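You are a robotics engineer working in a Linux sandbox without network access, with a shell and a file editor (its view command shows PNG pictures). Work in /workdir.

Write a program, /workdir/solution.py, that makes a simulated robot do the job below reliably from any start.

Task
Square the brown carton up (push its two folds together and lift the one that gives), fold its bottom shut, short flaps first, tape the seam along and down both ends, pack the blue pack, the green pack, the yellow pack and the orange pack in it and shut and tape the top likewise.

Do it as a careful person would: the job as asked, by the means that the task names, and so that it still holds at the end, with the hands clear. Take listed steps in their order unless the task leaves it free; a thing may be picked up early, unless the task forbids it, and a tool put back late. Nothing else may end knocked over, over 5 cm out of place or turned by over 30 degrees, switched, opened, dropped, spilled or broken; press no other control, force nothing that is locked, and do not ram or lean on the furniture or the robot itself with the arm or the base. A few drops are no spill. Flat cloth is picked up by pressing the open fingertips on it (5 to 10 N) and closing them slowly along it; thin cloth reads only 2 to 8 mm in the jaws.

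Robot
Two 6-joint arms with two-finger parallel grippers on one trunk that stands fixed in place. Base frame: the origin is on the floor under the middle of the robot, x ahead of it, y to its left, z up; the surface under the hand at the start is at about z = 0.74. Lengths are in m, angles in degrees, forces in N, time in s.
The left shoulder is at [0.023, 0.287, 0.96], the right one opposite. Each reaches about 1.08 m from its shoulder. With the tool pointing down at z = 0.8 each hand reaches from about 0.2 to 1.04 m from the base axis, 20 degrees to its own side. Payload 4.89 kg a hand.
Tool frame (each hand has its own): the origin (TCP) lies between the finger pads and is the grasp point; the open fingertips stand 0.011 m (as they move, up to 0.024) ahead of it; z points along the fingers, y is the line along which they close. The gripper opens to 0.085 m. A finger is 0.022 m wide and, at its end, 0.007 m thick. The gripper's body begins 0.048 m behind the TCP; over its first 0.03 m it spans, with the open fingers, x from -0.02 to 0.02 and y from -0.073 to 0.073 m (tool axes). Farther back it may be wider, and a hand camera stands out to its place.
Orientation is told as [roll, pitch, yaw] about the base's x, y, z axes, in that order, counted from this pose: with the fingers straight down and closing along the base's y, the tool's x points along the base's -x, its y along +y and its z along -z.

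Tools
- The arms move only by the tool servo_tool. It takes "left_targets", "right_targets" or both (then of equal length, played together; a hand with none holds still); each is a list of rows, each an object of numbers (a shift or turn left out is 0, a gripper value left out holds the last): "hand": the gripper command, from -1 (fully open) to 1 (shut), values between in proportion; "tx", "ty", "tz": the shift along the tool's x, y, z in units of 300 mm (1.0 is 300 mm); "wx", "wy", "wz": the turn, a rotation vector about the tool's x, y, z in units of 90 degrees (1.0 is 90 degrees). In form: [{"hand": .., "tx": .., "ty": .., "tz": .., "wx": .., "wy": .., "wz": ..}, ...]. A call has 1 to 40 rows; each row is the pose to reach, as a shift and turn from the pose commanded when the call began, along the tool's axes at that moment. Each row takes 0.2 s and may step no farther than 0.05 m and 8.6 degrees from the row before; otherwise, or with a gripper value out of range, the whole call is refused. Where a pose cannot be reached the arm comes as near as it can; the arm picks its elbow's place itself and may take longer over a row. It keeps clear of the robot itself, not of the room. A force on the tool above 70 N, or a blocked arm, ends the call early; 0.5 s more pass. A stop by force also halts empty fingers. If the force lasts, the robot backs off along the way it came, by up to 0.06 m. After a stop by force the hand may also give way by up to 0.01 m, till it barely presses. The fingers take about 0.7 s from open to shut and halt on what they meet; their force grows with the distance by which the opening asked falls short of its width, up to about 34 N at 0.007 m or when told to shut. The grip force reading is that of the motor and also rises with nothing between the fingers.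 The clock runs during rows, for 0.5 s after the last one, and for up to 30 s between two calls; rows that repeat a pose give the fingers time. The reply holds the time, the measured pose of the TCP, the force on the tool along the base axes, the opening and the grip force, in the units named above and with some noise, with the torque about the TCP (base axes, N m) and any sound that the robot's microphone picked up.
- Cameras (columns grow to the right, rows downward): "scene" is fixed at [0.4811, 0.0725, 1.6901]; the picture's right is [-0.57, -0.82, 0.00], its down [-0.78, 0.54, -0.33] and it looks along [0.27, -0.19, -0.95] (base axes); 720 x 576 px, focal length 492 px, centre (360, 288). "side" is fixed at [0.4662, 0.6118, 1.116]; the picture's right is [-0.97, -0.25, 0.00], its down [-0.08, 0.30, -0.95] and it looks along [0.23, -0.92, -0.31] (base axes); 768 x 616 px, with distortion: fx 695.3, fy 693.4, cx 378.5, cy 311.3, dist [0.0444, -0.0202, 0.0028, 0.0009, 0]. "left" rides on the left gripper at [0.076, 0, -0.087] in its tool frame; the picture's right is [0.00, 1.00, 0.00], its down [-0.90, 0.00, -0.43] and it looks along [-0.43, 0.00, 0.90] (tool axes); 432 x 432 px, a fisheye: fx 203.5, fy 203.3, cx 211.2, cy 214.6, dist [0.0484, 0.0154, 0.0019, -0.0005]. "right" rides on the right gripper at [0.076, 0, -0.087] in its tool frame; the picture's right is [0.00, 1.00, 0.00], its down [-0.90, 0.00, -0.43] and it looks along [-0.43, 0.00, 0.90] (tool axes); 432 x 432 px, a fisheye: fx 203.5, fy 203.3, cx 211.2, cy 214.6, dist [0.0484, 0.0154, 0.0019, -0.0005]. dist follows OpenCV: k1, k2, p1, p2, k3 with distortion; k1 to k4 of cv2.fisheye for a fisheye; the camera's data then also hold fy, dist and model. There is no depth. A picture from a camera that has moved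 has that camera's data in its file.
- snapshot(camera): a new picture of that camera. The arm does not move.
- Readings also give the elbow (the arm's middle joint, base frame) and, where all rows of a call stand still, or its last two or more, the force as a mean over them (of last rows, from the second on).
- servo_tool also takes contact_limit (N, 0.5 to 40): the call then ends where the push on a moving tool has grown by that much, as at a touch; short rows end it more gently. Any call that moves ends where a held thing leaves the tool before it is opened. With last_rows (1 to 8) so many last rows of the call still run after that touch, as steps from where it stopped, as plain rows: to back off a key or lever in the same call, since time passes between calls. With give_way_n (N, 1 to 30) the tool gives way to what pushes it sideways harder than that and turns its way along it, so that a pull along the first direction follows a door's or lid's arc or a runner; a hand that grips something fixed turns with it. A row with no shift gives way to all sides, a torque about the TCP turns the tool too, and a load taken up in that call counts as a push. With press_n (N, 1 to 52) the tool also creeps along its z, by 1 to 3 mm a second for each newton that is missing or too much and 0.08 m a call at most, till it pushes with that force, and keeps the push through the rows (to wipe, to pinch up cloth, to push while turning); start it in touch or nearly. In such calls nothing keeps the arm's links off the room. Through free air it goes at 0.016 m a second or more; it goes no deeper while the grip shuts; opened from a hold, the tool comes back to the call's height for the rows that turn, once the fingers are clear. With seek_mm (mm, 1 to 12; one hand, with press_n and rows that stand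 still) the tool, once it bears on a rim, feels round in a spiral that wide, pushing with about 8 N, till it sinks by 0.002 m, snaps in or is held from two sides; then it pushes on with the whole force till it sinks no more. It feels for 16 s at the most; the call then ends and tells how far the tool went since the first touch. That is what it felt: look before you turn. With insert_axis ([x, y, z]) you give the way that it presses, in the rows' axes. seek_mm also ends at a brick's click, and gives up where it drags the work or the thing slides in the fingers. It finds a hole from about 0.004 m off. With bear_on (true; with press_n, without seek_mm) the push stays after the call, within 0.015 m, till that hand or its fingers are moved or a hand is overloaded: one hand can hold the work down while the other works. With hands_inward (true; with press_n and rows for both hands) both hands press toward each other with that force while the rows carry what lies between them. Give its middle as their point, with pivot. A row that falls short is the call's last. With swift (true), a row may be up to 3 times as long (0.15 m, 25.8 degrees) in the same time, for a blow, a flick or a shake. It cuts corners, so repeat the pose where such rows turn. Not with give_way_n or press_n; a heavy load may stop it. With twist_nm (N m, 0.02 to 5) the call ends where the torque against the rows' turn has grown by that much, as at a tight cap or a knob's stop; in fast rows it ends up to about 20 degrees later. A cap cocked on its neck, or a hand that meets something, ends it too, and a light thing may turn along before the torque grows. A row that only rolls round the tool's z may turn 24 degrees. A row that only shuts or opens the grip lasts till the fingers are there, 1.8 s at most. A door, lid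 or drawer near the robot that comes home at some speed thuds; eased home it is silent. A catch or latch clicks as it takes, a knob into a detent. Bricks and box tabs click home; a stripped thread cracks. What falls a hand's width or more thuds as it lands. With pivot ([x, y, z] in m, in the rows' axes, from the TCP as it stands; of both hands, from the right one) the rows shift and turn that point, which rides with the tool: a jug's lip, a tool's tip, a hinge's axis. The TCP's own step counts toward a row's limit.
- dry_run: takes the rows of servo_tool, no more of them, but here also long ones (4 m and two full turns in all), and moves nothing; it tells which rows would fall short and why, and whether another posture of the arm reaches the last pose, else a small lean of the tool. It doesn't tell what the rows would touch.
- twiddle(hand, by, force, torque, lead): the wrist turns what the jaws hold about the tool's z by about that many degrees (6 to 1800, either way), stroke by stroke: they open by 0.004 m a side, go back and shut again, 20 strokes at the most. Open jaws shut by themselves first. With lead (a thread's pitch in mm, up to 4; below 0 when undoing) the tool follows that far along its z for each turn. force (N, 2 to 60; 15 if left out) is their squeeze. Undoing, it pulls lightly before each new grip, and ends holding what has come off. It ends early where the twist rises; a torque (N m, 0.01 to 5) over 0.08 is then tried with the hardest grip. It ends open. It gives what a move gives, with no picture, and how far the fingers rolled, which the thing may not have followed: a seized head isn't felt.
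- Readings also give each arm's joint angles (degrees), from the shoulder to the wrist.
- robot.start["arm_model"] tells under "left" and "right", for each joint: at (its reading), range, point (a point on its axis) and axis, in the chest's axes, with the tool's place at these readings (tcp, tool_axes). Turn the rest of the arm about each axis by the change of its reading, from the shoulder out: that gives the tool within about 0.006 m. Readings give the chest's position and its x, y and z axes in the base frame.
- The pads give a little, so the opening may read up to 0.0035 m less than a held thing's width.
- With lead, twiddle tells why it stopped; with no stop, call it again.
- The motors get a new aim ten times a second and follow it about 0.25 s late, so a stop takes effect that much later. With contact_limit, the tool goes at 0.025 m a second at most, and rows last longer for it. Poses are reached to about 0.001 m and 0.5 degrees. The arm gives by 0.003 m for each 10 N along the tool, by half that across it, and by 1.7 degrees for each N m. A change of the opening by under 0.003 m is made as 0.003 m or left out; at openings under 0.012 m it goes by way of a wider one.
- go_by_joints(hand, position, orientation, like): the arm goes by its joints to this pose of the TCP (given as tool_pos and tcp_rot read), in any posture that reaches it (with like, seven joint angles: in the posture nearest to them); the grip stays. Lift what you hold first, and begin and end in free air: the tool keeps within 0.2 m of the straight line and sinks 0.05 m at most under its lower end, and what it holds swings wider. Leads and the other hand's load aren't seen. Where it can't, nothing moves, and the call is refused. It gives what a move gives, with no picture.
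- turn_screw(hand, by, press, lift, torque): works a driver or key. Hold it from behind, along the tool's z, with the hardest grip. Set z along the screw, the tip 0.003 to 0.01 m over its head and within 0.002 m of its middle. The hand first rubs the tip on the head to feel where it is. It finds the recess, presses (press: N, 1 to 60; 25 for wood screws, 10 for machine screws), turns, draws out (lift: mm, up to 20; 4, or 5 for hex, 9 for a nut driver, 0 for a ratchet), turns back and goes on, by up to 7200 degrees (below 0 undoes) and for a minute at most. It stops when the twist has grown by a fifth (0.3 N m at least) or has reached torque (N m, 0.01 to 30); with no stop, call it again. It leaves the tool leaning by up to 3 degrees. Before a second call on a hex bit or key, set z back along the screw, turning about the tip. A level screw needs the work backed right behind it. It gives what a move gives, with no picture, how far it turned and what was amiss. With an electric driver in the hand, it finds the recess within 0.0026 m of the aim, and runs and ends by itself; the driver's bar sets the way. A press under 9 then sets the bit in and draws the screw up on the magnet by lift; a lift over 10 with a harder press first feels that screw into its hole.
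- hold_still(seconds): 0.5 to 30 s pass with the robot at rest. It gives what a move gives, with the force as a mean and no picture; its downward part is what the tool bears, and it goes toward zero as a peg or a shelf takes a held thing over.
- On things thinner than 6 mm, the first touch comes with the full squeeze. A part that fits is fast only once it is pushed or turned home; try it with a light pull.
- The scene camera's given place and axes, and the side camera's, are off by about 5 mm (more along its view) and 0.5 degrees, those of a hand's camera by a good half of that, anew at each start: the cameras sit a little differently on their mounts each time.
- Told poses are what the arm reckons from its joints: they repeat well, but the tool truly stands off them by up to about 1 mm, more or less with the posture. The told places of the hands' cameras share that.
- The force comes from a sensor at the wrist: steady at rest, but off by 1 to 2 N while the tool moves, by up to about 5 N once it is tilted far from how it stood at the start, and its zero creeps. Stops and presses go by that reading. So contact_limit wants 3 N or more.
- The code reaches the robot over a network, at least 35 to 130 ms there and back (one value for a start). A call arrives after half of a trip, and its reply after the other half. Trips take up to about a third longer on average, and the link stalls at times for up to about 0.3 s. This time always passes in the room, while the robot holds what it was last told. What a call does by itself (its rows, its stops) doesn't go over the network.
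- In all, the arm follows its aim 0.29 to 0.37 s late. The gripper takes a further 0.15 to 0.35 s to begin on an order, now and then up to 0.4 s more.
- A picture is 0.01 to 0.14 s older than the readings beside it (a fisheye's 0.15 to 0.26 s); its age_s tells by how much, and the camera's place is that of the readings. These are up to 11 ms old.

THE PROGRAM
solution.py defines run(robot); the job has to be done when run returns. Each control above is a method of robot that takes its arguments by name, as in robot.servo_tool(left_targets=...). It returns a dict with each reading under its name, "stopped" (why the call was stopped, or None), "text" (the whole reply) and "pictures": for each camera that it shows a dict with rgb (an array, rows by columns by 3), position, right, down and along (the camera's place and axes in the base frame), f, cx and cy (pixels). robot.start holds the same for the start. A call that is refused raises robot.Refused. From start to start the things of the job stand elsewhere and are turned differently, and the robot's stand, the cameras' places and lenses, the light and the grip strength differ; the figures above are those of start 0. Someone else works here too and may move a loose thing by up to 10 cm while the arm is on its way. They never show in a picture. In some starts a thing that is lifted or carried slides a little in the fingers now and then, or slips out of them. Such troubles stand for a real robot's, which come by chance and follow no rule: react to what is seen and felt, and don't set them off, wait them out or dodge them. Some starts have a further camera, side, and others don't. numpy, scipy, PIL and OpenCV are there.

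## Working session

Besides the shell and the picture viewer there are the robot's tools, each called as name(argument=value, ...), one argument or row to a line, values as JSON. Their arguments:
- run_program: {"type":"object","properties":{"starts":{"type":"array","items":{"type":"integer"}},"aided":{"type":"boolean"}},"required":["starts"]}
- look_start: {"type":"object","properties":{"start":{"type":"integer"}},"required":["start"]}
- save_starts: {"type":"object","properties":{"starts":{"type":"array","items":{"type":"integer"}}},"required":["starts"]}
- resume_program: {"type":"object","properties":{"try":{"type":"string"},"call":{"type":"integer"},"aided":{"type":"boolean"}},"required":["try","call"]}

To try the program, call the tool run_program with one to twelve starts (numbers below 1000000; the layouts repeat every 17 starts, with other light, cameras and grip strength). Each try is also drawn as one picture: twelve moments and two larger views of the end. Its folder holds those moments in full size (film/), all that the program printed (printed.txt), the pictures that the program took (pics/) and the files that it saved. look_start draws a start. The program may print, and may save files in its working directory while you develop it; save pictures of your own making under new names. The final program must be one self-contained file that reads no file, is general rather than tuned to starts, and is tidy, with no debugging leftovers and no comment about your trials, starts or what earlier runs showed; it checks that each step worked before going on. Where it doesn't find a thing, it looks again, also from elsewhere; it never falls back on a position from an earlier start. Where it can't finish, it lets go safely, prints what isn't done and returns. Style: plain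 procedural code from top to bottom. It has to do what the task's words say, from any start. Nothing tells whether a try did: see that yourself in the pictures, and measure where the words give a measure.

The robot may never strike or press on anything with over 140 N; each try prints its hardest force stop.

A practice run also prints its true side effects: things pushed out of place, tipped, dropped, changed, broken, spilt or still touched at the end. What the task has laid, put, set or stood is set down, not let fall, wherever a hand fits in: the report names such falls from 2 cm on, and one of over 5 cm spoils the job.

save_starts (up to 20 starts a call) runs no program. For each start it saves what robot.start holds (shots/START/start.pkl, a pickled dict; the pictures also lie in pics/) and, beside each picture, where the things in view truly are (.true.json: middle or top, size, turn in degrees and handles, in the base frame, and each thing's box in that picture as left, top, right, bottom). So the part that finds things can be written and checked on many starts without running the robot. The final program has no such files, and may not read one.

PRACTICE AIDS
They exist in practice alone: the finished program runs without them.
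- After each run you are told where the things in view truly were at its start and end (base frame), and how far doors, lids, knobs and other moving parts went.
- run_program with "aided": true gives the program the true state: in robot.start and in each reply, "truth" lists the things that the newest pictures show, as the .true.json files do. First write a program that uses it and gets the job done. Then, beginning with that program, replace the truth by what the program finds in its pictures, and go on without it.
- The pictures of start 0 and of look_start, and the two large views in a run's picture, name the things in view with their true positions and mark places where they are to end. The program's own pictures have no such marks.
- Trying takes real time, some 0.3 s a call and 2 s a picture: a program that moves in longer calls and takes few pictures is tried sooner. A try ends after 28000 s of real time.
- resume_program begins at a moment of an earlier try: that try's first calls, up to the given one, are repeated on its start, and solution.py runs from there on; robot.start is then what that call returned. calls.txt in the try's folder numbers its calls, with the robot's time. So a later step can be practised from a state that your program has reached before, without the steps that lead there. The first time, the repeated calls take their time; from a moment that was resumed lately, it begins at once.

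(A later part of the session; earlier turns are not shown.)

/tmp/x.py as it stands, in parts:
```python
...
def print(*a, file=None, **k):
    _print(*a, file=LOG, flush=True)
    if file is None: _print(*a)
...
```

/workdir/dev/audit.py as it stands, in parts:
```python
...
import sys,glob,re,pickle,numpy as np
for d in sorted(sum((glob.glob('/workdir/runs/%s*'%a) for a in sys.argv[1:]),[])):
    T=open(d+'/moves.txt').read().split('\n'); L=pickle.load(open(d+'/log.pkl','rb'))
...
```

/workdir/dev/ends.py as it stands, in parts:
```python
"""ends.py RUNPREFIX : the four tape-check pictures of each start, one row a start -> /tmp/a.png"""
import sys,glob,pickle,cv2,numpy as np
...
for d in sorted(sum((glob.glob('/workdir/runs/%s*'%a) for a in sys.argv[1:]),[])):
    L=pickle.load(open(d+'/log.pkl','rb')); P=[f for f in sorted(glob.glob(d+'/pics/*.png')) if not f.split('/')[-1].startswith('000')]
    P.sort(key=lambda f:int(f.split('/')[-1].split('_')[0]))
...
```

```bash
cd /workdir && cat > dev/ends2.py <<'E'
"""ends2.py RUNPREFIX : the four tape-check pictures of each start (final builds), one row a start -> /tmp/a.png"""
import sys,glob,cv2,numpy as np
rows=[]
for d in sorted(sum((glob.glob('/workdir/runs/%s*'%a) for a in sys.argv[1:]),[])):
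    P=[f for f in glob.glob(d+'/pics/*.png') if not f.split('/')[-1].startswith('000')]
    P.sort(key=lambda f:int(f.split('/')[-1].split('_')[0]))
    L=[i for i,f in enumerate(P) if 'left' in f and i>20 and all('right' in g for g in P[i-18:i])]
    F=[P[i+k] for i in (L[0],L[-1]) for k in (-1,0)]
    ims=[cv2.imread(f)[70:330,70:370] for f in F]
    r=np.hstack(ims).copy(); cv2.putText(r,d.split('/')[-1],(4,16),0,.55,(0,255,0),2); rows.append(r); print(d,[f.split('/')[-1] for f in F])
cv2.imwrite('/tmp/a.png',np.vstack(rows))
E
python3 dev/ends2.py 048
```

```text
/workdir/runs/048_start102 ['209_right.png', '212_left.png', '465_right.png', '469_left.png']
/workdir/runs/048_start103 ['223_right.png', '226_left.png', '524_right.png', '527_left.png']
/workdir/runs/048_start104 ['225_right.png', '229_left.png', '480_right.png', '484_left.png']
/workdir/runs/048_start105 ['212_right.png', '216_left.png', '488_right.png', '491_left.png']
/workdir/runs/048_start106 ['216_right.png', '219_left.png', '547_right.png', '550_left.png']
/workdir/runs/048_start107 ['210_right.png', '213_left.png', '469_right.png', '472_left.png']
```

View /tmp/a.png

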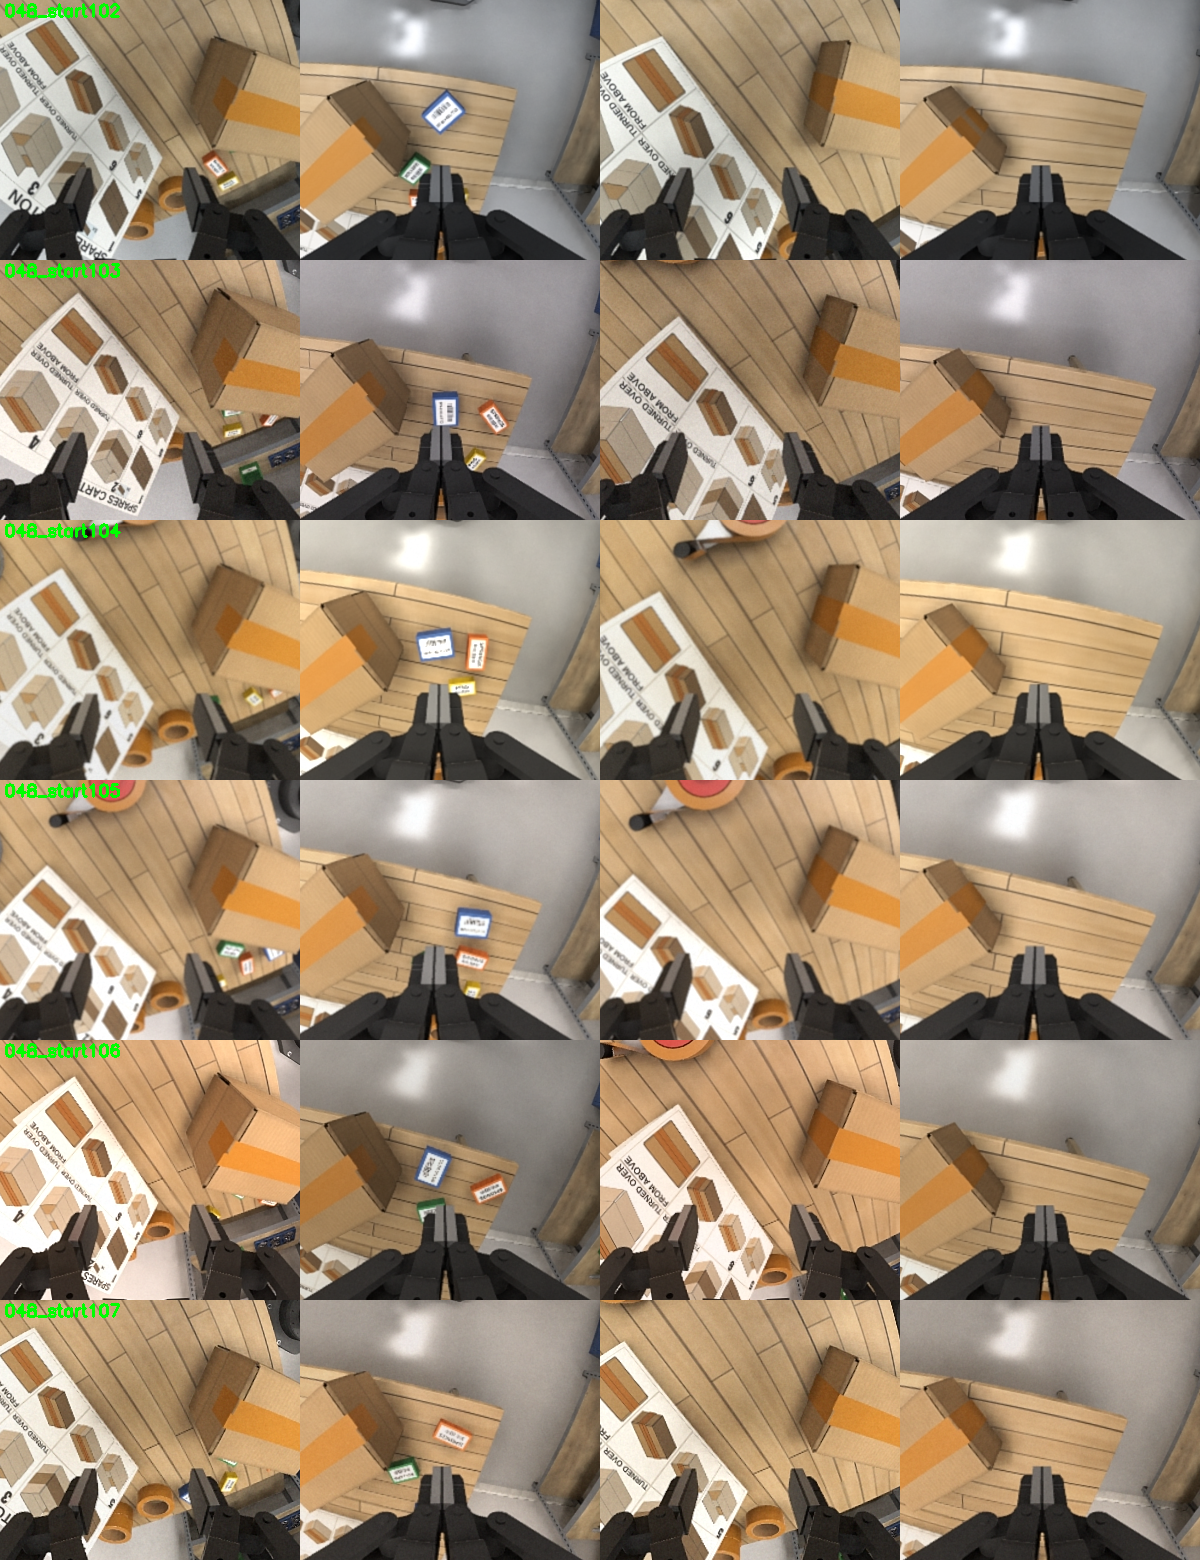

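run_program(
  starts=[108,109,110,111,112,113,114,115,116,117,118],
)

```text
start 108: the program ran to its end; ended at 975 s after 456 calls; force stops 0; side effects: none; picture: runs/049_start108/film.png
truly, at the start (base frame, m): brown carton middle [0.837, -0.238, 0.742], turned -132.0 degrees; blue pack middle [0.857, -0.03, 0.757], turned 163.0 degrees; brown carton inside top [0.806, -0.21, 0.818], turned -132.0 degrees; green pack middle [0.805, 0.066, 0.755], turned 44.0 degrees; yellow pack middle [0.918, 0.086, 0.753], turned 163.0 degrees; orange pack middle [0.661, 0.107, 0.754], turned 87.0 degrees; brown carton right bottom flap middle [0.655, -0.315, 0.744], turned to -0.0 degrees (shut 90.0, open 0.0); brown carton back bottom flap middle [0.672, -0.291, 0.751], turned to 0.0 degrees (shut 90.0, open 0.0); brown carton back wall middle [0.736, -0.349, 0.751], turned to 178.0 degrees (shut 90.0, open 0.0); brown carton back top flap middle [0.799, -0.407, 0.751], turned to 0.0 degrees (shut 90.0, open 0.0); brown carton front bottom flap middle [0.773, -0.18, 0.742], turned to 0.0 degrees (shut 90.0, open 0.0); brown carton left bottom flap middle [0.796, -0.16, 0.748], turned to 0.0 degrees (shut 90.0, open 0.0); brown carton left wall middle [0.857, -0.216, 0.748], turned to 2.0 degrees (shut 90.0, open 0.0)
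truly, at the end (base frame, m): brown carton middle [0.767, -0.075, 0.79], turned -42.0 degrees; blue pack middle [0.686, -0.097, 0.764], turned -40.0 degrees; brown carton inside top [0.716, -0.132, 0.748], turned -42.0 degrees; green pack middle [0.763, -0.162, 0.762], turned 140.0 degrees; yellow pack middle [0.761, -0.162, 0.79], turned 140.0 degrees; orange pack middle [0.685, -0.099, 0.795], turned -40.0 degrees
truly, parts that move: brown carton right bottom flap turns from 90 (shut) to 0 (open) degrees: -0 at the start, -0 to 94.3 on the way, 89.7 at the end; brown carton back bottom flap turns from 90 (shut) to 0 (open) degrees: 0 at the start, 0 to 90.4 on the way, 90 at the end; brown carton back wall turns from 90 (shut) to 0 (open) degrees: 178 at the start, 45 to 178 on the way, 91.6 at the end; brown carton back top flap turns from 90 (shut) to 0 (open) degrees: 0 at the start, -0.1 to 90.3 on the way, 90.1 at the end; brown carton front bottom flap turns from 90 (shut) to 0 (open) degrees: 0 at the start, 0 to 90.3 on the way, 90 at the end; brown carton left bottom flap turns from 90 (shut) to 0 (open) degrees: 0 at the start, 0 to 93.8 on the way, 89.7 at the end; brown carton left wall turns from 90 (shut) to 0 (open) degrees: 2 at the start, 2 to 135.1 on the way, 88.4 at the end; brown carton front top flap turns from 90 (shut) to 0 (open) degrees: 0 at the start, -1.9 to 90.4 on the way, 90.2 at the end
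Trying to put the tape gun back: the tape gun has slipped out of the fingers.
The carton is packed, shut and taped.

start 109: the program ran to its end; ended at 1186 s after 527 calls; force stops 0; side effects: none; picture: runs/049_start109/film.png
truly, at the start (base frame, m): blue pack middle [0.805, 0.122, 0.757], turned 61.0 degrees; brown carton inside top [0.836, -0.193, 0.818], turned -74.0 degrees; green pack middle [0.864, 0.014, 0.755], turned 45.0 degrees; yellow pack middle [0.916, 0.112, 0.753], turned -76.0 degrees; orange pack middle [1.002, 0.0, 0.754], turned -66.0 degrees; brown carton front bottom flap middle [0.793, -0.205, 0.742], turned to 0.0 degrees (shut 90.0, open 0.0); brown carton left bottom flap middle [0.789, -0.175, 0.748], turned to 0.0 degrees (shut 90.0, open 0.0); brown carton back bottom flap middle [0.834, -0.349, 0.751], turned to 0.0 degrees (shut 90.0, open 0.0); brown carton right bottom flap middle [0.846, -0.377, 0.744], turned to -0.0 degrees (shut 90.0, open 0.0)
truly, at the end (base frame, m): brown carton middle [0.869, -0.132, 0.79], turned -45.0 degrees; blue pack middle [0.782, -0.159, 0.764], turned 136.0 degrees; brown carton inside top [0.814, -0.186, 0.748], turned -45.0 degrees; green pack middle [0.853, -0.226, 0.762], turned 136.0 degrees; yellow pack middle [0.852, -0.225, 0.79], turned -44.0 degrees; orange pack middle [0.784, -0.156, 0.795], turned 135.0 degrees
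truly, parts that move: brown carton front bottom flap turns from 90 (shut) to 0 (open) degrees: 0 at the start, 0 to 90.3 on the way, 90 at the end; brown carton left bottom flap turns from 90 (shut) to 0 (open) degrees: 0 at the start, 0 to 94.1 on the way, 89.7 at the end; brown carton back bottom flap turns from 90 (shut) to 0 (open) degrees: 0 at the start, 0 to 90.4 on the way, 90 at the end; brown carton right bottom flap turns from 90 (shut) to 0 (open) degrees: -0 at the start, -0 to 93.9 on the way, 89.7 at the end; brown carton back wall turns from 90 (shut) to 0 (open) degrees: 178 at the start, 45 to 178 on the way, 92.4 at the end; brown carton right wall turns from 90 (shut) to 0 (open) degrees: 2 at the start, 2 to 135.1 on the way, 87.6 at the end; brown carton left wall turns from 90 (shut) to 0 (open) degrees: 2 at the start, 2 to 135.1 on the way, 87.6 at the end; brown carton back top flap turns from 90 (shut) to 0 (open) degrees: 0 at the start, -0.6 to 90.3 on the way, 90 at the end
Trying to pack the yellow pack: the yellow pack is not between the fingers.
The carton is packed, shut and taped.

start 110: the program ran to its end; ended at 912 s after 429 calls; force stops 0; side effects: none; picture: runs/049_start110/film.png
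truly, at the start (base frame, m): brown carton middle [0.712, -0.146, 0.742], turned -68.0 degrees; blue pack middle [0.622, 0.172, 0.757], turned -162.0 degrees; brown carton inside top [0.673, -0.161, 0.818], turned -68.0 degrees; green pack middle [0.869, 0.078, 0.755], turned -129.0 degrees; yellow pack middle [0.765, 0.087, 0.753], turned -147.0 degrees; orange pack middle [0.78, 0.195, 0.754], turned -38.0 degrees; brown carton back bottom flap middle [0.688, -0.317, 0.751], turned to 0.0 degrees (shut 90.0, open 0.0); brown carton right bottom flap middle [0.703, -0.343, 0.744], turned to -0.0 degrees (shut 90.0, open 0.0); brown carton front bottom flap middle [0.632, -0.178, 0.742], turned to 0.0 degrees (shut 90.0, open 0.0); brown carton left bottom flap middle [0.624, -0.149, 0.748], turned to 0.0 degrees (shut 90.0, open 0.0); brown carton back wall middle [0.768, -0.284, 0.751], turned to 178.0 degrees (shut 90.0, open 0.0); brown carton right wall middle [0.78, -0.312, 0.744], turned to 2.0 degrees (shut 90.0, open 0.0); brown carton left wall middle [0.7, -0.118, 0.748], turned to 2.0 degrees (shut 90.0, open 0.0); brown carton left top flap middle [0.777, -0.087, 0.748], turned to 0.0 degrees (shut 90.0, open 0.0); red tape gun middle [0.78, -0.48, 0.769], turned 23.0 degrees; brown carton back top flap middle [0.848, -0.252, 0.751], turned to 0.0 degrees (shut 90.0, open 0.0)
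truly, at the end (base frame, m): brown carton middle [0.766, -0.045, 0.79], turned -46.0 degrees; blue pack middle [0.681, -0.066, 0.764], turned -47.0 degrees; brown carton inside top [0.71, -0.098, 0.748], turned -46.0 degrees; green pack middle [0.753, -0.139, 0.762], turned 134.0 degrees; yellow pack middle [0.752, -0.139, 0.79], turned -47.0 degrees; orange pack middle [0.683, -0.067, 0.795], turned 134.0 degrees
truly, parts that move: brown carton back bottom flap turns from 90 (shut) to 0 (open) degrees: 0 at the start, 0 to 90.5 on the way, 90 at the end; brown carton right bottom flap turns from 90 (shut) to 0 (open) degrees: -0 at the start, -0 to 93.9 on the way, 89.7 at the end; brown carton front bottom flap turns from 90 (shut) to 0 (open) degrees: 0 at the start, -0.1 to 90.3 on the way, 90 at the end; brown carton left bottom flap turns from 90 (shut) to 0 (open) degrees: 0 at the start, 0 to 93.5 on the way, 89.7 at the end; brown carton back wall turns from 90 (shut) to 0 (open) degrees: 178 at the start, 45 to 178 on the way, 91.2 at the end; brown carton right wall turns from 90 (shut) to 0 (open) degrees: 2 at the start, 2 to 135.1 on the way, 88.8 at the end; brown carton left wall turns from 90 (shut) to 0 (open) degrees: 2 at the start, 2 to 135.1 on the way, 88.8 at the end; brown carton left top flap turns from 90 (shut) to 0 (open) degrees: 0 at the start, 0 to 93.2 on the way, 89.9 at the end
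The carton is packed, shut and taped.

start 111: the program ran to its end; ended at 957 s after 445 calls; force stops 0; side effects: none; picture: runs/049_start111/film.png
truly, at the start (base frame, m): brown carton middle [0.647, -0.168, 0.742], turned -80.0 degrees; blue pack middle [0.625, 0.077, 0.757], turned 120.0 degrees; brown carton inside top [0.605, -0.176, 0.818], turned -80.0 degrees; green pack middle [0.582, 0.184, 0.755], turned 174.0 degrees; yellow pack middle [0.744, 0.021, 0.753], turned 37.0 degrees; orange pack middle [0.813, 0.204, 0.754], turned 68.0 degrees; brown carton back wall middle [0.672, -0.316, 0.751], turned to 178.0 degrees (shut 90.0, open 0.0); brown carton right wall middle [0.678, -0.346, 0.744], turned to 2.0 degrees (shut 90.0, open 0.0); brown carton back top flap middle [0.757, -0.301, 0.751], turned to 0.0 degrees (shut 90.0, open 0.0); brown carton back bottom flap middle [0.587, -0.331, 0.751], turned to 0.0 degrees (shut 90.0, open 0.0); brown carton right bottom flap middle [0.596, -0.36, 0.744], turned to -0.0 degrees (shut 90.0, open 0.0); red tape gun middle [0.703, -0.503, 0.769], turned 27.0 degrees; brown carton front top flap middle [0.732, -0.153, 0.742], turned to 0.0 degrees (shut 90.0, open 0.0); brown carton left wall middle [0.641, -0.139, 0.748], turned to 2.0 degrees (shut 90.0, open 0.0); brown carton front bottom flap middle [0.561, -0.183, 0.742], turned to 0.0 degrees (shut 90.0, open 0.0); brown carton left top flap middle [0.723, -0.124, 0.748], turned to 0.0 degrees (shut 90.0, open 0.0)
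truly, at the end (base frame, m): brown carton middle [0.762, -0.122, 0.79], turned -43.0 degrees; blue pack middle [0.674, -0.146, 0.764], turned 137.0 degrees; brown carton inside top [0.71, -0.178, 0.748], turned -43.0 degrees; green pack middle [0.748, -0.215, 0.762], turned 138.0 degrees; yellow pack middle [0.748, -0.214, 0.79], turned 137.0 degrees; orange pack middle [0.676, -0.147, 0.795], turned -43.0 degrees
truly, parts that move: brown carton back wall turns from 90 (shut) to 0 (open) degrees: 178 at the start, 45 to 178 on the way, 92.1 at the end; brown carton right wall turns from 90 (shut) to 0 (open) degrees: 2 at the start, 2 to 135.1 on the way, 87.9 at the end; brown carton back top flap turns from 90 (shut) to 0 (open) degrees: 0 at the start, 0 to 90.3 on the way, 90.1 at the end; brown carton back bottom flap turns from 90 (shut) to 0 (open) degrees: 0 at the start, 0 to 90.4 on the way, 90 at the end; brown carton right bottom flap turns from 90 (shut) to 0 (open) degrees: -0 at the start, -0 to 93 on the way, 89.7 at the end; brown carton front top flap turns from 90 (shut) to 0 (open) degrees: 0 at the start, -0.1 to 90.4 on the way, 90.2 at the end; brown carton left wall turns from 90 (shut) to 0 (open) degrees: 2 at the start, 2 to 135.1 on the way, 87.9 at the end; brown carton front bottom flap turns from 90 (shut) to 0 (open) degrees: 0 at the start, 0 to 90.3 on the way, 90 at the end
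The carton is packed, shut and taped.

start 112: the program ran to its end; ended at 1668 s after 720 calls; force stops 0; side effects: none; picture: runs/049_start112/film.png
truly, at the start (base frame, m): brown carton middle [0.827, -0.314, 0.742], turned -66.0 degrees; blue pack middle [0.8, -0.103, 0.757], turned -9.0 degrees; brown carton inside top [0.788, -0.331, 0.818], turned -66.0 degrees; green pack middle [0.933, -0.106, 0.755], turned -156.0 degrees; yellow pack middle [0.885, 0.009, 0.753], turned 160.0 degrees; orange pack middle [0.776, -0.011, 0.754], turned 52.0 degrees; brown carton left bottom flap middle [0.739, -0.32, 0.748], turned to 0.0 degrees (shut 90.0, open 0.0); brown carton front bottom flap middle [0.748, -0.349, 0.742], turned to 0.0 degrees (shut 90.0, open 0.0); brown carton back bottom flap middle [0.808, -0.486, 0.751], turned to 0.0 degrees (shut 90.0, open 0.0); brown carton left wall middle [0.814, -0.286, 0.748], turned to 2.0 degrees (shut 90.0, open 0.0); brown carton right bottom flap middle [0.824, -0.512, 0.744], turned to -0.0 degrees (shut 90.0, open 0.0); brown carton back wall middle [0.887, -0.451, 0.751], turned to 178.0 degrees (shut 90.0, open 0.0)
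truly, at the end (base frame, m): brown carton middle [0.867, -0.254, 0.79], turned -46.0 degrees; blue pack middle [0.847, -0.137, 0.757], turned -4.0 degrees; brown carton inside top [0.812, -0.307, 0.748], turned -46.0 degrees; green pack middle [0.933, -0.106, 0.755], turned -156.0 degrees; yellow pack middle [0.885, 0.009, 0.753], turned 160.0 degrees; orange pack middle [0.776, -0.011, 0.754], turned 52.0 degrees; brown carton left top flap middle [0.739, -0.231, 0.872], turned to -0.0 degrees (shut 90.0, open 0.0); brown carton front top flap middle [0.867, -0.254, 0.876], turned to 0.9 degrees (shut 90.0, open 0.0); brown carton left wall middle [0.739, -0.231, 0.79], turned to 88.8 degrees (shut 90.0, open 0.0); brown carton left bottom flap middle [0.766, -0.258, 0.745], turned to 89.8 degrees (shut 90.0, open 0.0); brown carton front bottom flap middle [0.84, -0.28, 0.742], turned to 90.1 degrees (shut 90.0, open 0.0); brown carton back top flap middle [0.759, -0.362, 0.876], turned to 1.1 degrees (shut 90.0, open 0.0); brown carton right top flap middle [0.887, -0.385, 0.872], turned to -0.0 degrees (shut 90.0, open 0.0); parcel tape roll middle [1.151, 0.0, 0.764], turned 0.0 degrees; brown carton back bottom flap middle [0.786, -0.336, 0.742], turned to 90.0 degrees (shut 90.0, open 0.0); brown carton back wall middle [0.759, -0.362, 0.79], turned to 91.2 degrees (shut 90.0, open 0.0)
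truly, parts that move: brown carton left bottom flap turns from 90 (shut) to 0 (open) degrees: 0 at the start, 0 to 94.2 on the way, 89.8 at the end; brown carton front bottom flap turns from 90 (shut) to 0 (open) degrees: 0 at the start, 0 to 90.3 on the way, 90.1 at the end; brown carton back bottom flap turns from 90 (shut) to 0 (open) degrees: 0 at the start, 0 to 90.5 on the way, 90 at the end; brown carton left wall turns from 90 (shut) to 0 (open) degrees: 2 at the start, 2 to 135 on the way, 88.8 at the end; brown carton right bottom flap turns from 90 (shut) to 0 (open) degrees: -0 at the start, -0 to 95.9 on the way, 89.8 at the end; brown carton back wall turns from 90 (shut) to 0 (open) degrees: 178 at the start, 45 to 178 on the way, 91.2 at the end; brown carton left top flap turns from 90 (shut) to 0 (open) degrees: 0 at the start, 0 to 0 on the way, -0 at the end; brown carton front top flap turns from 90 (shut) to 0 (open) degrees: 0 at the start, 0 to 7.8 on the way, 0.9 at the end
Trying to pack the blue pack: the left hand finds nothing to press on.
Trying to pack the blue pack: the blue pack cannot be reached.
Trying to pack the blue pack: the blue pack cannot be reached.
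Trying to pack the blue pack: the blue pack cannot be reached.
Trying to pack the blue pack: the blue pack cannot be reached.
Trying to pack the blue pack: a pose is out of reach.
Trying to take the hands clear: a pose is out of reach.
Trying to take the hands clear: a pose is out of reach.
Trying to take the hands clear: a pose is out of reach.
Trying to take the hands clear: a pose is out of reach.
Trying to take the hands clear: a pose is out of reach.
Trying to take the hands clear: a pose is out of reach.
Not done: pack the blue pack; pack the green pack; pack the yellow pack; pack the orange pack; shut and tape its top; put the tape gun back; take the hands clear.

start 113: the program ran to its end; ended at 861 s after 411 calls; force stops 0; side effects: none; picture: runs/049_start113/film.png
truly, at the start (base frame, m): brown carton middle [0.769, -0.21, 0.742], turned -101.0 degrees; blue pack middle [0.629, -0.029, 0.757], turned -148.0 degrees; brown carton inside top [0.728, -0.202, 0.818], turned -101.0 degrees; green pack middle [0.636, 0.111, 0.755], turned -91.0 degrees; yellow pack middle [0.835, 0.087, 0.753], turned -82.0 degrees; orange pack middle [0.77, -0.042, 0.754], turned -166.0 degrees; brown carton back bottom flap middle [0.656, -0.341, 0.751], turned to 0.0 degrees (shut 90.0, open 0.0); brown carton right bottom flap middle [0.654, -0.372, 0.744], turned to -0.0 degrees (shut 90.0, open 0.0); brown carton back wall middle [0.741, -0.357, 0.751], turned to 178.0 degrees (shut 90.0, open 0.0); brown carton front bottom flap middle [0.684, -0.194, 0.742], turned to 0.0 degrees (shut 90.0, open 0.0); brown carton left bottom flap middle [0.694, -0.165, 0.748], turned to 0.0 degrees (shut 90.0, open 0.0); brown carton left wall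 middle [0.775, -0.181, 0.748], turned to 2.0 degrees (shut 90.0, open 0.0); brown carton back top flap middle [0.826, -0.374, 0.751], turned to 0.0 degrees (shut 90.0, open 0.0); brown carton front top flap middle [0.854, -0.226, 0.742], turned to 0.0 degrees (shut 90.0, open 0.0)
truly, at the end (base frame, m): brown carton middle [0.764, -0.187, 0.79], turned -46.0 degrees; blue pack middle [0.671, -0.204, 0.764], turned -46.0 degrees; brown carton inside top [0.709, -0.24, 0.748], turned -46.0 degrees; green pack middle [0.746, -0.279, 0.762], turned 133.0 degrees; yellow pack middle [0.744, -0.279, 0.79], turned 134.0 degrees; orange pack middle [0.674, -0.206, 0.795], turned -47.0 degrees; brown carton back top flap middle [0.683, -0.269, 0.838], turned to 90.1 degrees (shut 90.0, open 0.0); brown carton back wall middle [0.656, -0.296, 0.79], turned to 91.2 degrees (shut 90.0, open 0.0)
truly, parts that move: brown carton back bottom flap turns from 90 (shut) to 0 (open) degrees: 0 at the start, 0 to 90.5 on the way, 90 at the end; brown carton right bottom flap turns from 90 (shut) to 0 (open) degrees: -0 at the start, -0 to 93.7 on the way, 89.7 at the end; brown carton back wall turns from 90 (shut) to 0 (open) degrees: 178 at the start, 45 to 178 on the way, 91.2 at the end; brown carton front bottom flap turns from 90 (shut) to 0 (open) degrees: 0 at the start, 0 to 90.3 on the way, 90 at the end; brown carton left bottom flap turns from 90 (shut) to 0 (open) degrees: 0 at the start, 0 to 93.6 on the way, 89.7 at the end; brown carton left wall turns from 90 (shut) to 0 (open) degrees: 2 at the start, 2 to 135.1 on the way, 88.8 at the end; brown carton back top flap turns from 90 (shut) to 0 (open) degrees: 0 at the start, -0.5 to 90.3 on the way, 90.1 at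 the end; brown carton front top flap turns from 90 (shut) to 0 (open) degrees: 0 at the start, 0 to 90.4 on the way, 90.2 at the end
The carton is packed, shut and taped.

start 114: the program ran to its end; ended at 919 s after 422 calls; force stops 0; side effects: none; picture: runs/049_start114/film.png
truly, at the start (base frame, m): brown carton middle [0.741, -0.242, 0.742], turned -88.0 degrees; blue pack middle [0.645, -0.05, 0.757], turned 126.0 degrees; brown carton inside top [0.699, -0.243, 0.818], turned -88.0 degrees; green pack middle [0.749, -0.062, 0.755], turned 92.0 degrees; yellow pack middle [0.87, -0.078, 0.753], turned -127.0 degrees; orange pack middle [0.8, 0.068, 0.754], turned -160.0 degrees; brown carton back bottom flap middle [0.66, -0.394, 0.751], turned to 0.0 degrees (shut 90.0, open 0.0); brown carton right bottom flap middle [0.664, -0.424, 0.744], turned to -0.0 degrees (shut 90.0, open 0.0); brown carton back wall middle [0.746, -0.391, 0.751], turned to 178.0 degrees (shut 90.0, open 0.0); brown carton front bottom flap middle [0.654, -0.245, 0.742], turned to 0.0 degrees (shut 90.0, open 0.0); brown carton right wall middle [0.747, -0.422, 0.744], turned to 2.0 degrees (shut 90.0, open 0.0); brown carton left bottom flap middle [0.657, -0.214, 0.748], turned to 0.0 degrees (shut 90.0, open 0.0); brown carton left wall middle [0.74, -0.212, 0.748], turned to 2.0 degrees (shut 90.0, open 0.0); brown carton back top flap middle [0.832, -0.389, 0.751], turned to 0.0 degrees (shut 90.0, open 0.0); brown carton right top flap middle [0.829, -0.419, 0.744], turned to -0.0 degrees (shut 90.0, open 0.0); brown carton front top flap middle [0.827, -0.239, 0.742], turned to 0.0 degrees (shut 90.0, open 0.0)
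truly, at the end (base frame, m): brown carton middle [0.765, -0.215, 0.79], turned -46.0 degrees; blue pack middle [0.678, -0.237, 0.764], turned -46.0 degrees; brown carton inside top [0.71, -0.269, 0.748], turned -46.0 degrees; green pack middle [0.742, -0.301, 0.762], turned 135.0 degrees; yellow pack middle [0.746, -0.306, 0.79], turned 134.0 degrees; orange pack middle [0.679, -0.237, 0.795], turned -46.0 degrees; brown carton back top flap middle [0.684, -0.298, 0.838], turned to 90.0 degrees (shut 90.0, open 0.0); brown carton back wall middle [0.657, -0.325, 0.79], turned to 91.2 degrees (shut 90.0, open 0.0)
truly, parts that move: brown carton back bottom flap turns from 90 (shut) to 0 (open) degrees: 0 at the start, 0 to 90.5 on the way, 90 at the end; brown carton right bottom flap turns from 90 (shut) to 0 (open) degrees: -0 at the start, -0 to 93.6 on the way, 89.7 at the end; brown carton back wall turns from 90 (shut) to 0 (open) degrees: 178 at the start, 45 to 178 on the way, 91.2 at the end; brown carton front bottom flap turns from 90 (shut) to 0 (open) degrees: 0 at the start, 0 to 90.3 on the way, 90 at the end; brown carton right wall turns from 90 (shut) to 0 (open) degrees: 2 at the start, 2 to 135.1 on the way, 88.8 at the end; brown carton left bottom flap turns from 90 (shut) to 0 (open) degrees: 0 at the start, 0 to 93.3 on the way, 89.7 at the end; brown carton left wall turns from 90 (shut) to 0 (open) degrees: 2 at the start, 2 to 135.1 on the way, 88.8 at the end; brown carton back top flap turns from 90 (shut) to 0 (open) degrees: 0 at the start, -1.8 to 90.3 on the way, 90 at the end
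The carton is packed, shut and taped.

start 115: the program ran to its end; ended at 1088 s after 523 calls; force stops 0; side effects: none; picture: runs/049_start115/film.png
truly, at the start (base frame, m): brown carton middle [0.726, -0.105, 0.742], turned -90.0 degrees; blue pack middle [0.626, 0.149, 0.757], turned -49.0 degrees; brown carton inside top [0.684, -0.105, 0.818], turned -90.0 degrees; green pack middle [0.889, 0.072, 0.755], turned -158.0 degrees; yellow pack middle [0.805, 0.134, 0.753], turned 123.0 degrees; orange pack middle [0.726, 0.104, 0.754], turned 85.0 degrees; brown carton back bottom flap middle [0.64, -0.255, 0.751], turned to 0.0 degrees (shut 90.0, open 0.0); brown carton right bottom flap middle [0.644, -0.285, 0.744], turned to -0.0 degrees (shut 90.0, open 0.0); brown carton back wall middle [0.726, -0.255, 0.751], turned to 178.0 degrees (shut 90.0, open 0.0); brown carton front bottom flap middle [0.64, -0.105, 0.742], turned to 0.0 degrees (shut 90.0, open 0.0); brown carton left bottom flap middle [0.644, -0.075, 0.748], turned to 0.0 degrees (shut 90.0, open 0.0); brown carton left wall middle [0.726, -0.075, 0.748], turned to 2.0 degrees (shut 90.0, open 0.0); brown carton back top flap middle [0.812, -0.255, 0.751], turned to 0.0 degrees (shut 90.0, open 0.0); brown carton front top flap middle [0.812, -0.105, 0.742], turned to 0.0 degrees (shut 90.0, open 0.0); brown carton left top flap middle [0.808, -0.075, 0.748], turned to 0.0 degrees (shut 90.0, open 0.0); red tape gun middle [0.76, -0.486, 0.769], turned 10.0 degrees
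truly, at the end (base frame, m): brown carton middle [0.763, -0.067, 0.79], turned -45.0 degrees; blue pack middle [0.678, -0.087, 0.764], turned 134.0 degrees; brown carton inside top [0.708, -0.121, 0.748], turned -45.0 degrees; green pack middle [0.75, -0.16, 0.762], turned 134.0 degrees; yellow pack middle [0.748, -0.157, 0.79], turned 134.0 degrees; orange pack middle [0.68, -0.089, 0.795], turned -45.0 degrees
truly, parts that move: brown carton back bottom flap turns from 90 (shut) to 0 (open) degrees: 0 at the start, 0 to 90.4 on the way, 90 at the end; brown carton right bottom flap turns from 90 (shut) to 0 (open) degrees: -0 at the start, -0 to 93.4 on the way, 89.7 at the end; brown carton back wall turns from 90 (shut) to 0 (open) degrees: 178 at the start, 45 to 178 on the way, 92.5 at the end; brown carton front bottom flap turns from 90 (shut) to 0 (open) degrees: 0 at the start, 0 to 90.3 on the way, 90 at the end; brown carton left bottom flap turns from 90 (shut) to 0 (open) degrees: 0 at the start, 0 to 93.2 on the way, 89.7 at the end; brown carton left wall turns from 90 (shut) to 0 (open) degrees: 2 at the start, 2 to 135.1 on the way, 87.5 at the end; brown carton back top flap turns from 90 (shut) to 0 (open) degrees: 0 at the start, -2.1 to 90.3 on the way, 90.1 at the end; brown carton front top flap turns from 90 (shut) to 0 (open) degrees: 0 at the start, -0.1 to 90.4 on the way, 90.3 at the end
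Trying to shut and tape its top: the tape does not follow the roller.
The carton is packed, shut and taped.

start 116: the program ran to its end; ended at 921 s after 428 calls; force stops 0; side effects: none; picture: runs/049_start116/film.png
truly, at the start (base frame, m): brown carton middle [0.733, -0.145, 0.742], turned -71.0 degrees; blue pack middle [0.748, 0.202, 0.757], turned -4.0 degrees; brown carton inside top [0.693, -0.158, 0.818], turned -71.0 degrees; green pack middle [0.728, 0.121, 0.755], turned -163.0 degrees; yellow pack middle [0.925, 0.141, 0.753], turned 13.0 degrees; orange pack middle [0.645, 0.196, 0.754], turned -100.0 degrees; brown carton front bottom flap middle [0.652, -0.173, 0.742], turned to 0.0 degrees (shut 90.0, open 0.0); brown carton left bottom flap middle [0.646, -0.143, 0.748], turned to 0.0 degrees (shut 90.0, open 0.0); brown carton back bottom flap middle [0.7, -0.315, 0.751], turned to 0.0 degrees (shut 90.0, open 0.0); brown carton left wall middle [0.724, -0.116, 0.748], turned to 2.0 degrees (shut 90.0, open 0.0); brown carton back wall middle [0.782, -0.287, 0.751], turned to 178.0 degrees (shut 90.0, open 0.0); brown carton left top flap middle [0.802, -0.09, 0.748], turned to 0.0 degrees (shut 90.0, open 0.0); brown carton front top flap middle [0.815, -0.117, 0.742], turned to 0.0 degrees (shut 90.0, open 0.0); brown carton back top flap middle [0.863, -0.259, 0.751], turned to 0.0 degrees (shut 90.0, open 0.0); red tape gun middle [0.82, -0.512, 0.769], turned 9.0 degrees; parcel tape roll middle [1.051, 0.15, 0.764], turned 0.0 degrees
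truly, at the end (base frame, m): brown carton middle [0.768, -0.046, 0.79], turned -46.0 degrees; blue pack middle [0.681, -0.065, 0.764], turned 131.0 degrees; brown carton inside top [0.713, -0.099, 0.748], turned -46.0 degrees; green pack middle [0.747, -0.141, 0.762], turned 131.0 degrees; yellow pack middle [0.749, -0.142, 0.79], turned -48.0 degrees; orange pack middle [0.678, -0.064, 0.795], turned 131.0 degrees
truly, parts that move: brown carton front bottom flap turns from 90 (shut) to 0 (open) degrees: 0 at the start, 0 to 90.3 on the way, 90 at the end; brown carton left bottom flap turns from 90 (shut) to 0 (open) degrees: 0 at the start, 0 to 93.1 on the way, 89.7 at the end; brown carton back bottom flap turns from 90 (shut) to 0 (open) degrees: 0 at the start, 0 to 90.4 on the way, 90 at the end; brown carton left wall turns from 90 (shut) to 0 (open) degrees: 2 at the start, 2 to 135.1 on the way, 88.3 at the end; brown carton back wall turns from 90 (shut) to 0 (open) degrees: 178 at the start, 45 to 178 on the way, 91.7 at the end; brown carton left top flap turns from 90 (shut) to 0 (open) degrees: 0 at the start, 0 to 92 on the way, 89.9 at the end; brown carton front top flap turns from 90 (shut) to 0 (open) degrees: 0 at the start, 0 to 90.4 on the way, 90.2 at the end; brown carton back top flap turns from 90 (shut) to 0 (open) degrees: 0 at the start, -0.3 to 90.3 on the way, 90.1 at the end
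The carton is packed, shut and taped.

start 117: the program ran to its end; ended at 918 s after 434 calls; force stops 0; side effects: none; picture: runs/049_start117/film.png
truly, at the start (base frame, m): brown carton middle [0.818, -0.166, 0.742], turned -67.0 degrees; blue pack middle [0.779, 0.026, 0.757], turned 110.0 degrees; brown carton inside top [0.78, -0.182, 0.818], turned -67.0 degrees; green pack middle [0.67, 0.143, 0.755], turned -121.0 degrees; yellow pack middle [0.682, -0.021, 0.753], turned -111.0 degrees; orange pack middle [0.838, 0.146, 0.754], turned 162.0 degrees; brown carton back bottom flap middle [0.796, -0.337, 0.751], turned to 0.0 degrees (shut 90.0, open 0.0); brown carton front bottom flap middle [0.739, -0.199, 0.742], turned to 0.0 degrees (shut 90.0, open 0.0); brown carton right bottom flap middle [0.812, -0.363, 0.744], turned to -0.0 degrees (shut 90.0, open 0.0); brown carton left bottom flap middle [0.731, -0.169, 0.748], turned to 0.0 degrees (shut 90.0, open 0.0); brown carton back wall middle [0.876, -0.304, 0.751], turned to 178.0 degrees (shut 90.0, open 0.0); brown carton left wall middle [0.807, -0.138, 0.748], turned to 2.0 degrees (shut 90.0, open 0.0); red tape gun middle [0.83, -0.553, 0.769], turned 21.0 degrees; brown carton back top flap middle [0.956, -0.271, 0.751], turned to 0.0 degrees (shut 90.0, open 0.0); brown carton left top flap middle [0.883, -0.106, 0.748], turned to 0.0 degrees (shut 90.0, open 0.0); brown carton front top flap middle [0.898, -0.132, 0.742], turned to 0.0 degrees (shut 90.0, open 0.0)
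truly, at the end (base frame, m): brown carton middle [0.771, -0.188, 0.79], turned -44.0 degrees; blue pack middle [0.685, -0.215, 0.764], turned 137.0 degrees; brown carton inside top [0.717, -0.243, 0.748], turned -44.0 degrees; green pack middle [0.755, -0.283, 0.762], turned 136.0 degrees; yellow pack middle [0.756, -0.283, 0.79], turned -44.0 degrees; orange pack middle [0.685, -0.215, 0.795], turned -44.0 degrees
truly, parts that move: brown carton back bottom flap turns from 90 (shut) to 0 (open) degrees: 0 at the start, -1.2 to 90.4 on the way, 90 at the end; brown carton front bottom flap turns from 90 (shut) to 0 (open) degrees: 0 at the start, -1.5 to 90.3 on the way, 90 at the end; brown carton right bottom flap turns from 90 (shut) to 0 (open) degrees: -0 at the start, -0 to 93.3 on the way, 89.7 at the end; brown carton left bottom flap turns from 90 (shut) to 0 (open) degrees: 0 at the start, 0 to 93 on the way, 89.7 at the end; brown carton back wall turns from 90 (shut) to 0 (open) degrees: 178 at the start, 45 to 178 on the way, 92.2 at the end; brown carton left wall turns from 90 (shut) to 0 (open) degrees: 2 at the start, 2 to 135.1 on the way, 87.8 at the end; brown carton back top flap turns from 90 (shut) to 0 (open) degrees: 0 at the start, -1 to 90.3 on the way, 90.1 at the end; brown carton left top flap turns from 90 (shut) to 0 (open) degrees: 0 at the start, 0 to 91.7 on the way, 89.9 at the end
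The carton is packed, shut and taped.

start 118: the program ran to its end; ended at 969 s after 445 calls; force stops 0; side effects: none; picture: runs/049_start118/film.png
truly, at the start (base frame, m): blue pack middle [0.665, 0.065, 0.757], turned -115.0 degrees; brown carton inside top [0.745, -0.137, 0.818], turned -69.0 degrees; green pack middle [0.795, 0.107, 0.755], turned -18.0 degrees; yellow pack middle [0.938, 0.098, 0.753], turned 48.0 degrees; orange pack middle [0.743, 0.206, 0.754], turned 43.0 degrees; brown carton back bottom flap middle [0.758, -0.293, 0.751], turned to 0.0 degrees (shut 90.0, open 0.0); brown carton right bottom flap middle [0.772, -0.32, 0.744], turned to -0.0 degrees (shut 90.0, open 0.0); brown carton back wall middle [0.838, -0.262, 0.751], turned to 178.0 degrees (shut 90.0, open 0.0); brown carton right wall middle [0.849, -0.29, 0.744], turned to 2.0 degrees (shut 90.0, open 0.0); brown carton front bottom flap middle [0.704, -0.153, 0.742], turned to 0.0 degrees (shut 90.0, open 0.0); brown carton left bottom flap middle [0.697, -0.124, 0.748], turned to 0.0 degrees (shut 90.0, open 0.0); brown carton left wall middle [0.774, -0.094, 0.748], turned to 2.0 degrees (shut 90.0, open 0.0); brown carton back top flap middle [0.919, -0.231, 0.751], turned to 0.0 degrees (shut 90.0, open 0.0); brown carton right top flap middle [0.926, -0.26, 0.744], turned to -0.0 degrees (shut 90.0, open 0.0); red tape gun middle [0.901, -0.504, 0.769], turned -1.0 degrees; brown carton front top flap middle [0.865, -0.091, 0.742], turned to 0.0 degrees (shut 90.0, open 0.0)
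truly, at the end (base frame, m): brown carton middle [0.778, -0.102, 0.79], turned -45.0 degrees; blue pack middle [0.693, -0.126, 0.764], turned 135.0 degrees; brown carton inside top [0.723, -0.156, 0.748], turned -45.0 degrees; green pack middle [0.764, -0.196, 0.762], turned -44.0 degrees; yellow pack middle [0.761, -0.193, 0.79], turned 136.0 degrees; orange pack middle [0.693, -0.125, 0.795], turned 135.0 degrees
truly, parts that move: brown carton back bottom flap turns from 90 (shut) to 0 (open) degrees: 0 at the start, 0 to 90.5 on the way, 90 at the end; brown carton right bottom flap turns from 90 (shut) to 0 (open) degrees: -0 at the start, -0 to 94.4 on the way, 89.7 at the end; brown carton back wall turns from 90 (shut) to 0 (open) degrees: 178 at the start, 45 to 178 on the way, 92.1 at the end; brown carton right wall turns from 90 (shut) to 0 (open) degrees: 2 at the start, 2 to 135 on the way, 87.9 at the end; brown carton front bottom flap turns from 90 (shut) to 0 (open) degrees: 0 at the start, 0 to 90.3 on the way, 90 at the end; brown carton left bottom flap turns from 90 (shut) to 0 (open) degrees: 0 at the start, 0 to 93.9 on the way, 89.7 at the end; brown carton left wall turns from 90 (shut) to 0 (open) degrees: 2 at the start, 2 to 135 on the way, 87.9 at the end; brown carton back top flap turns from 90 (shut) to 0 (open) degrees: 0 at the start, -1.2 to 90.3 on the way, 90 at the end
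The carton is packed, shut and taped.
```

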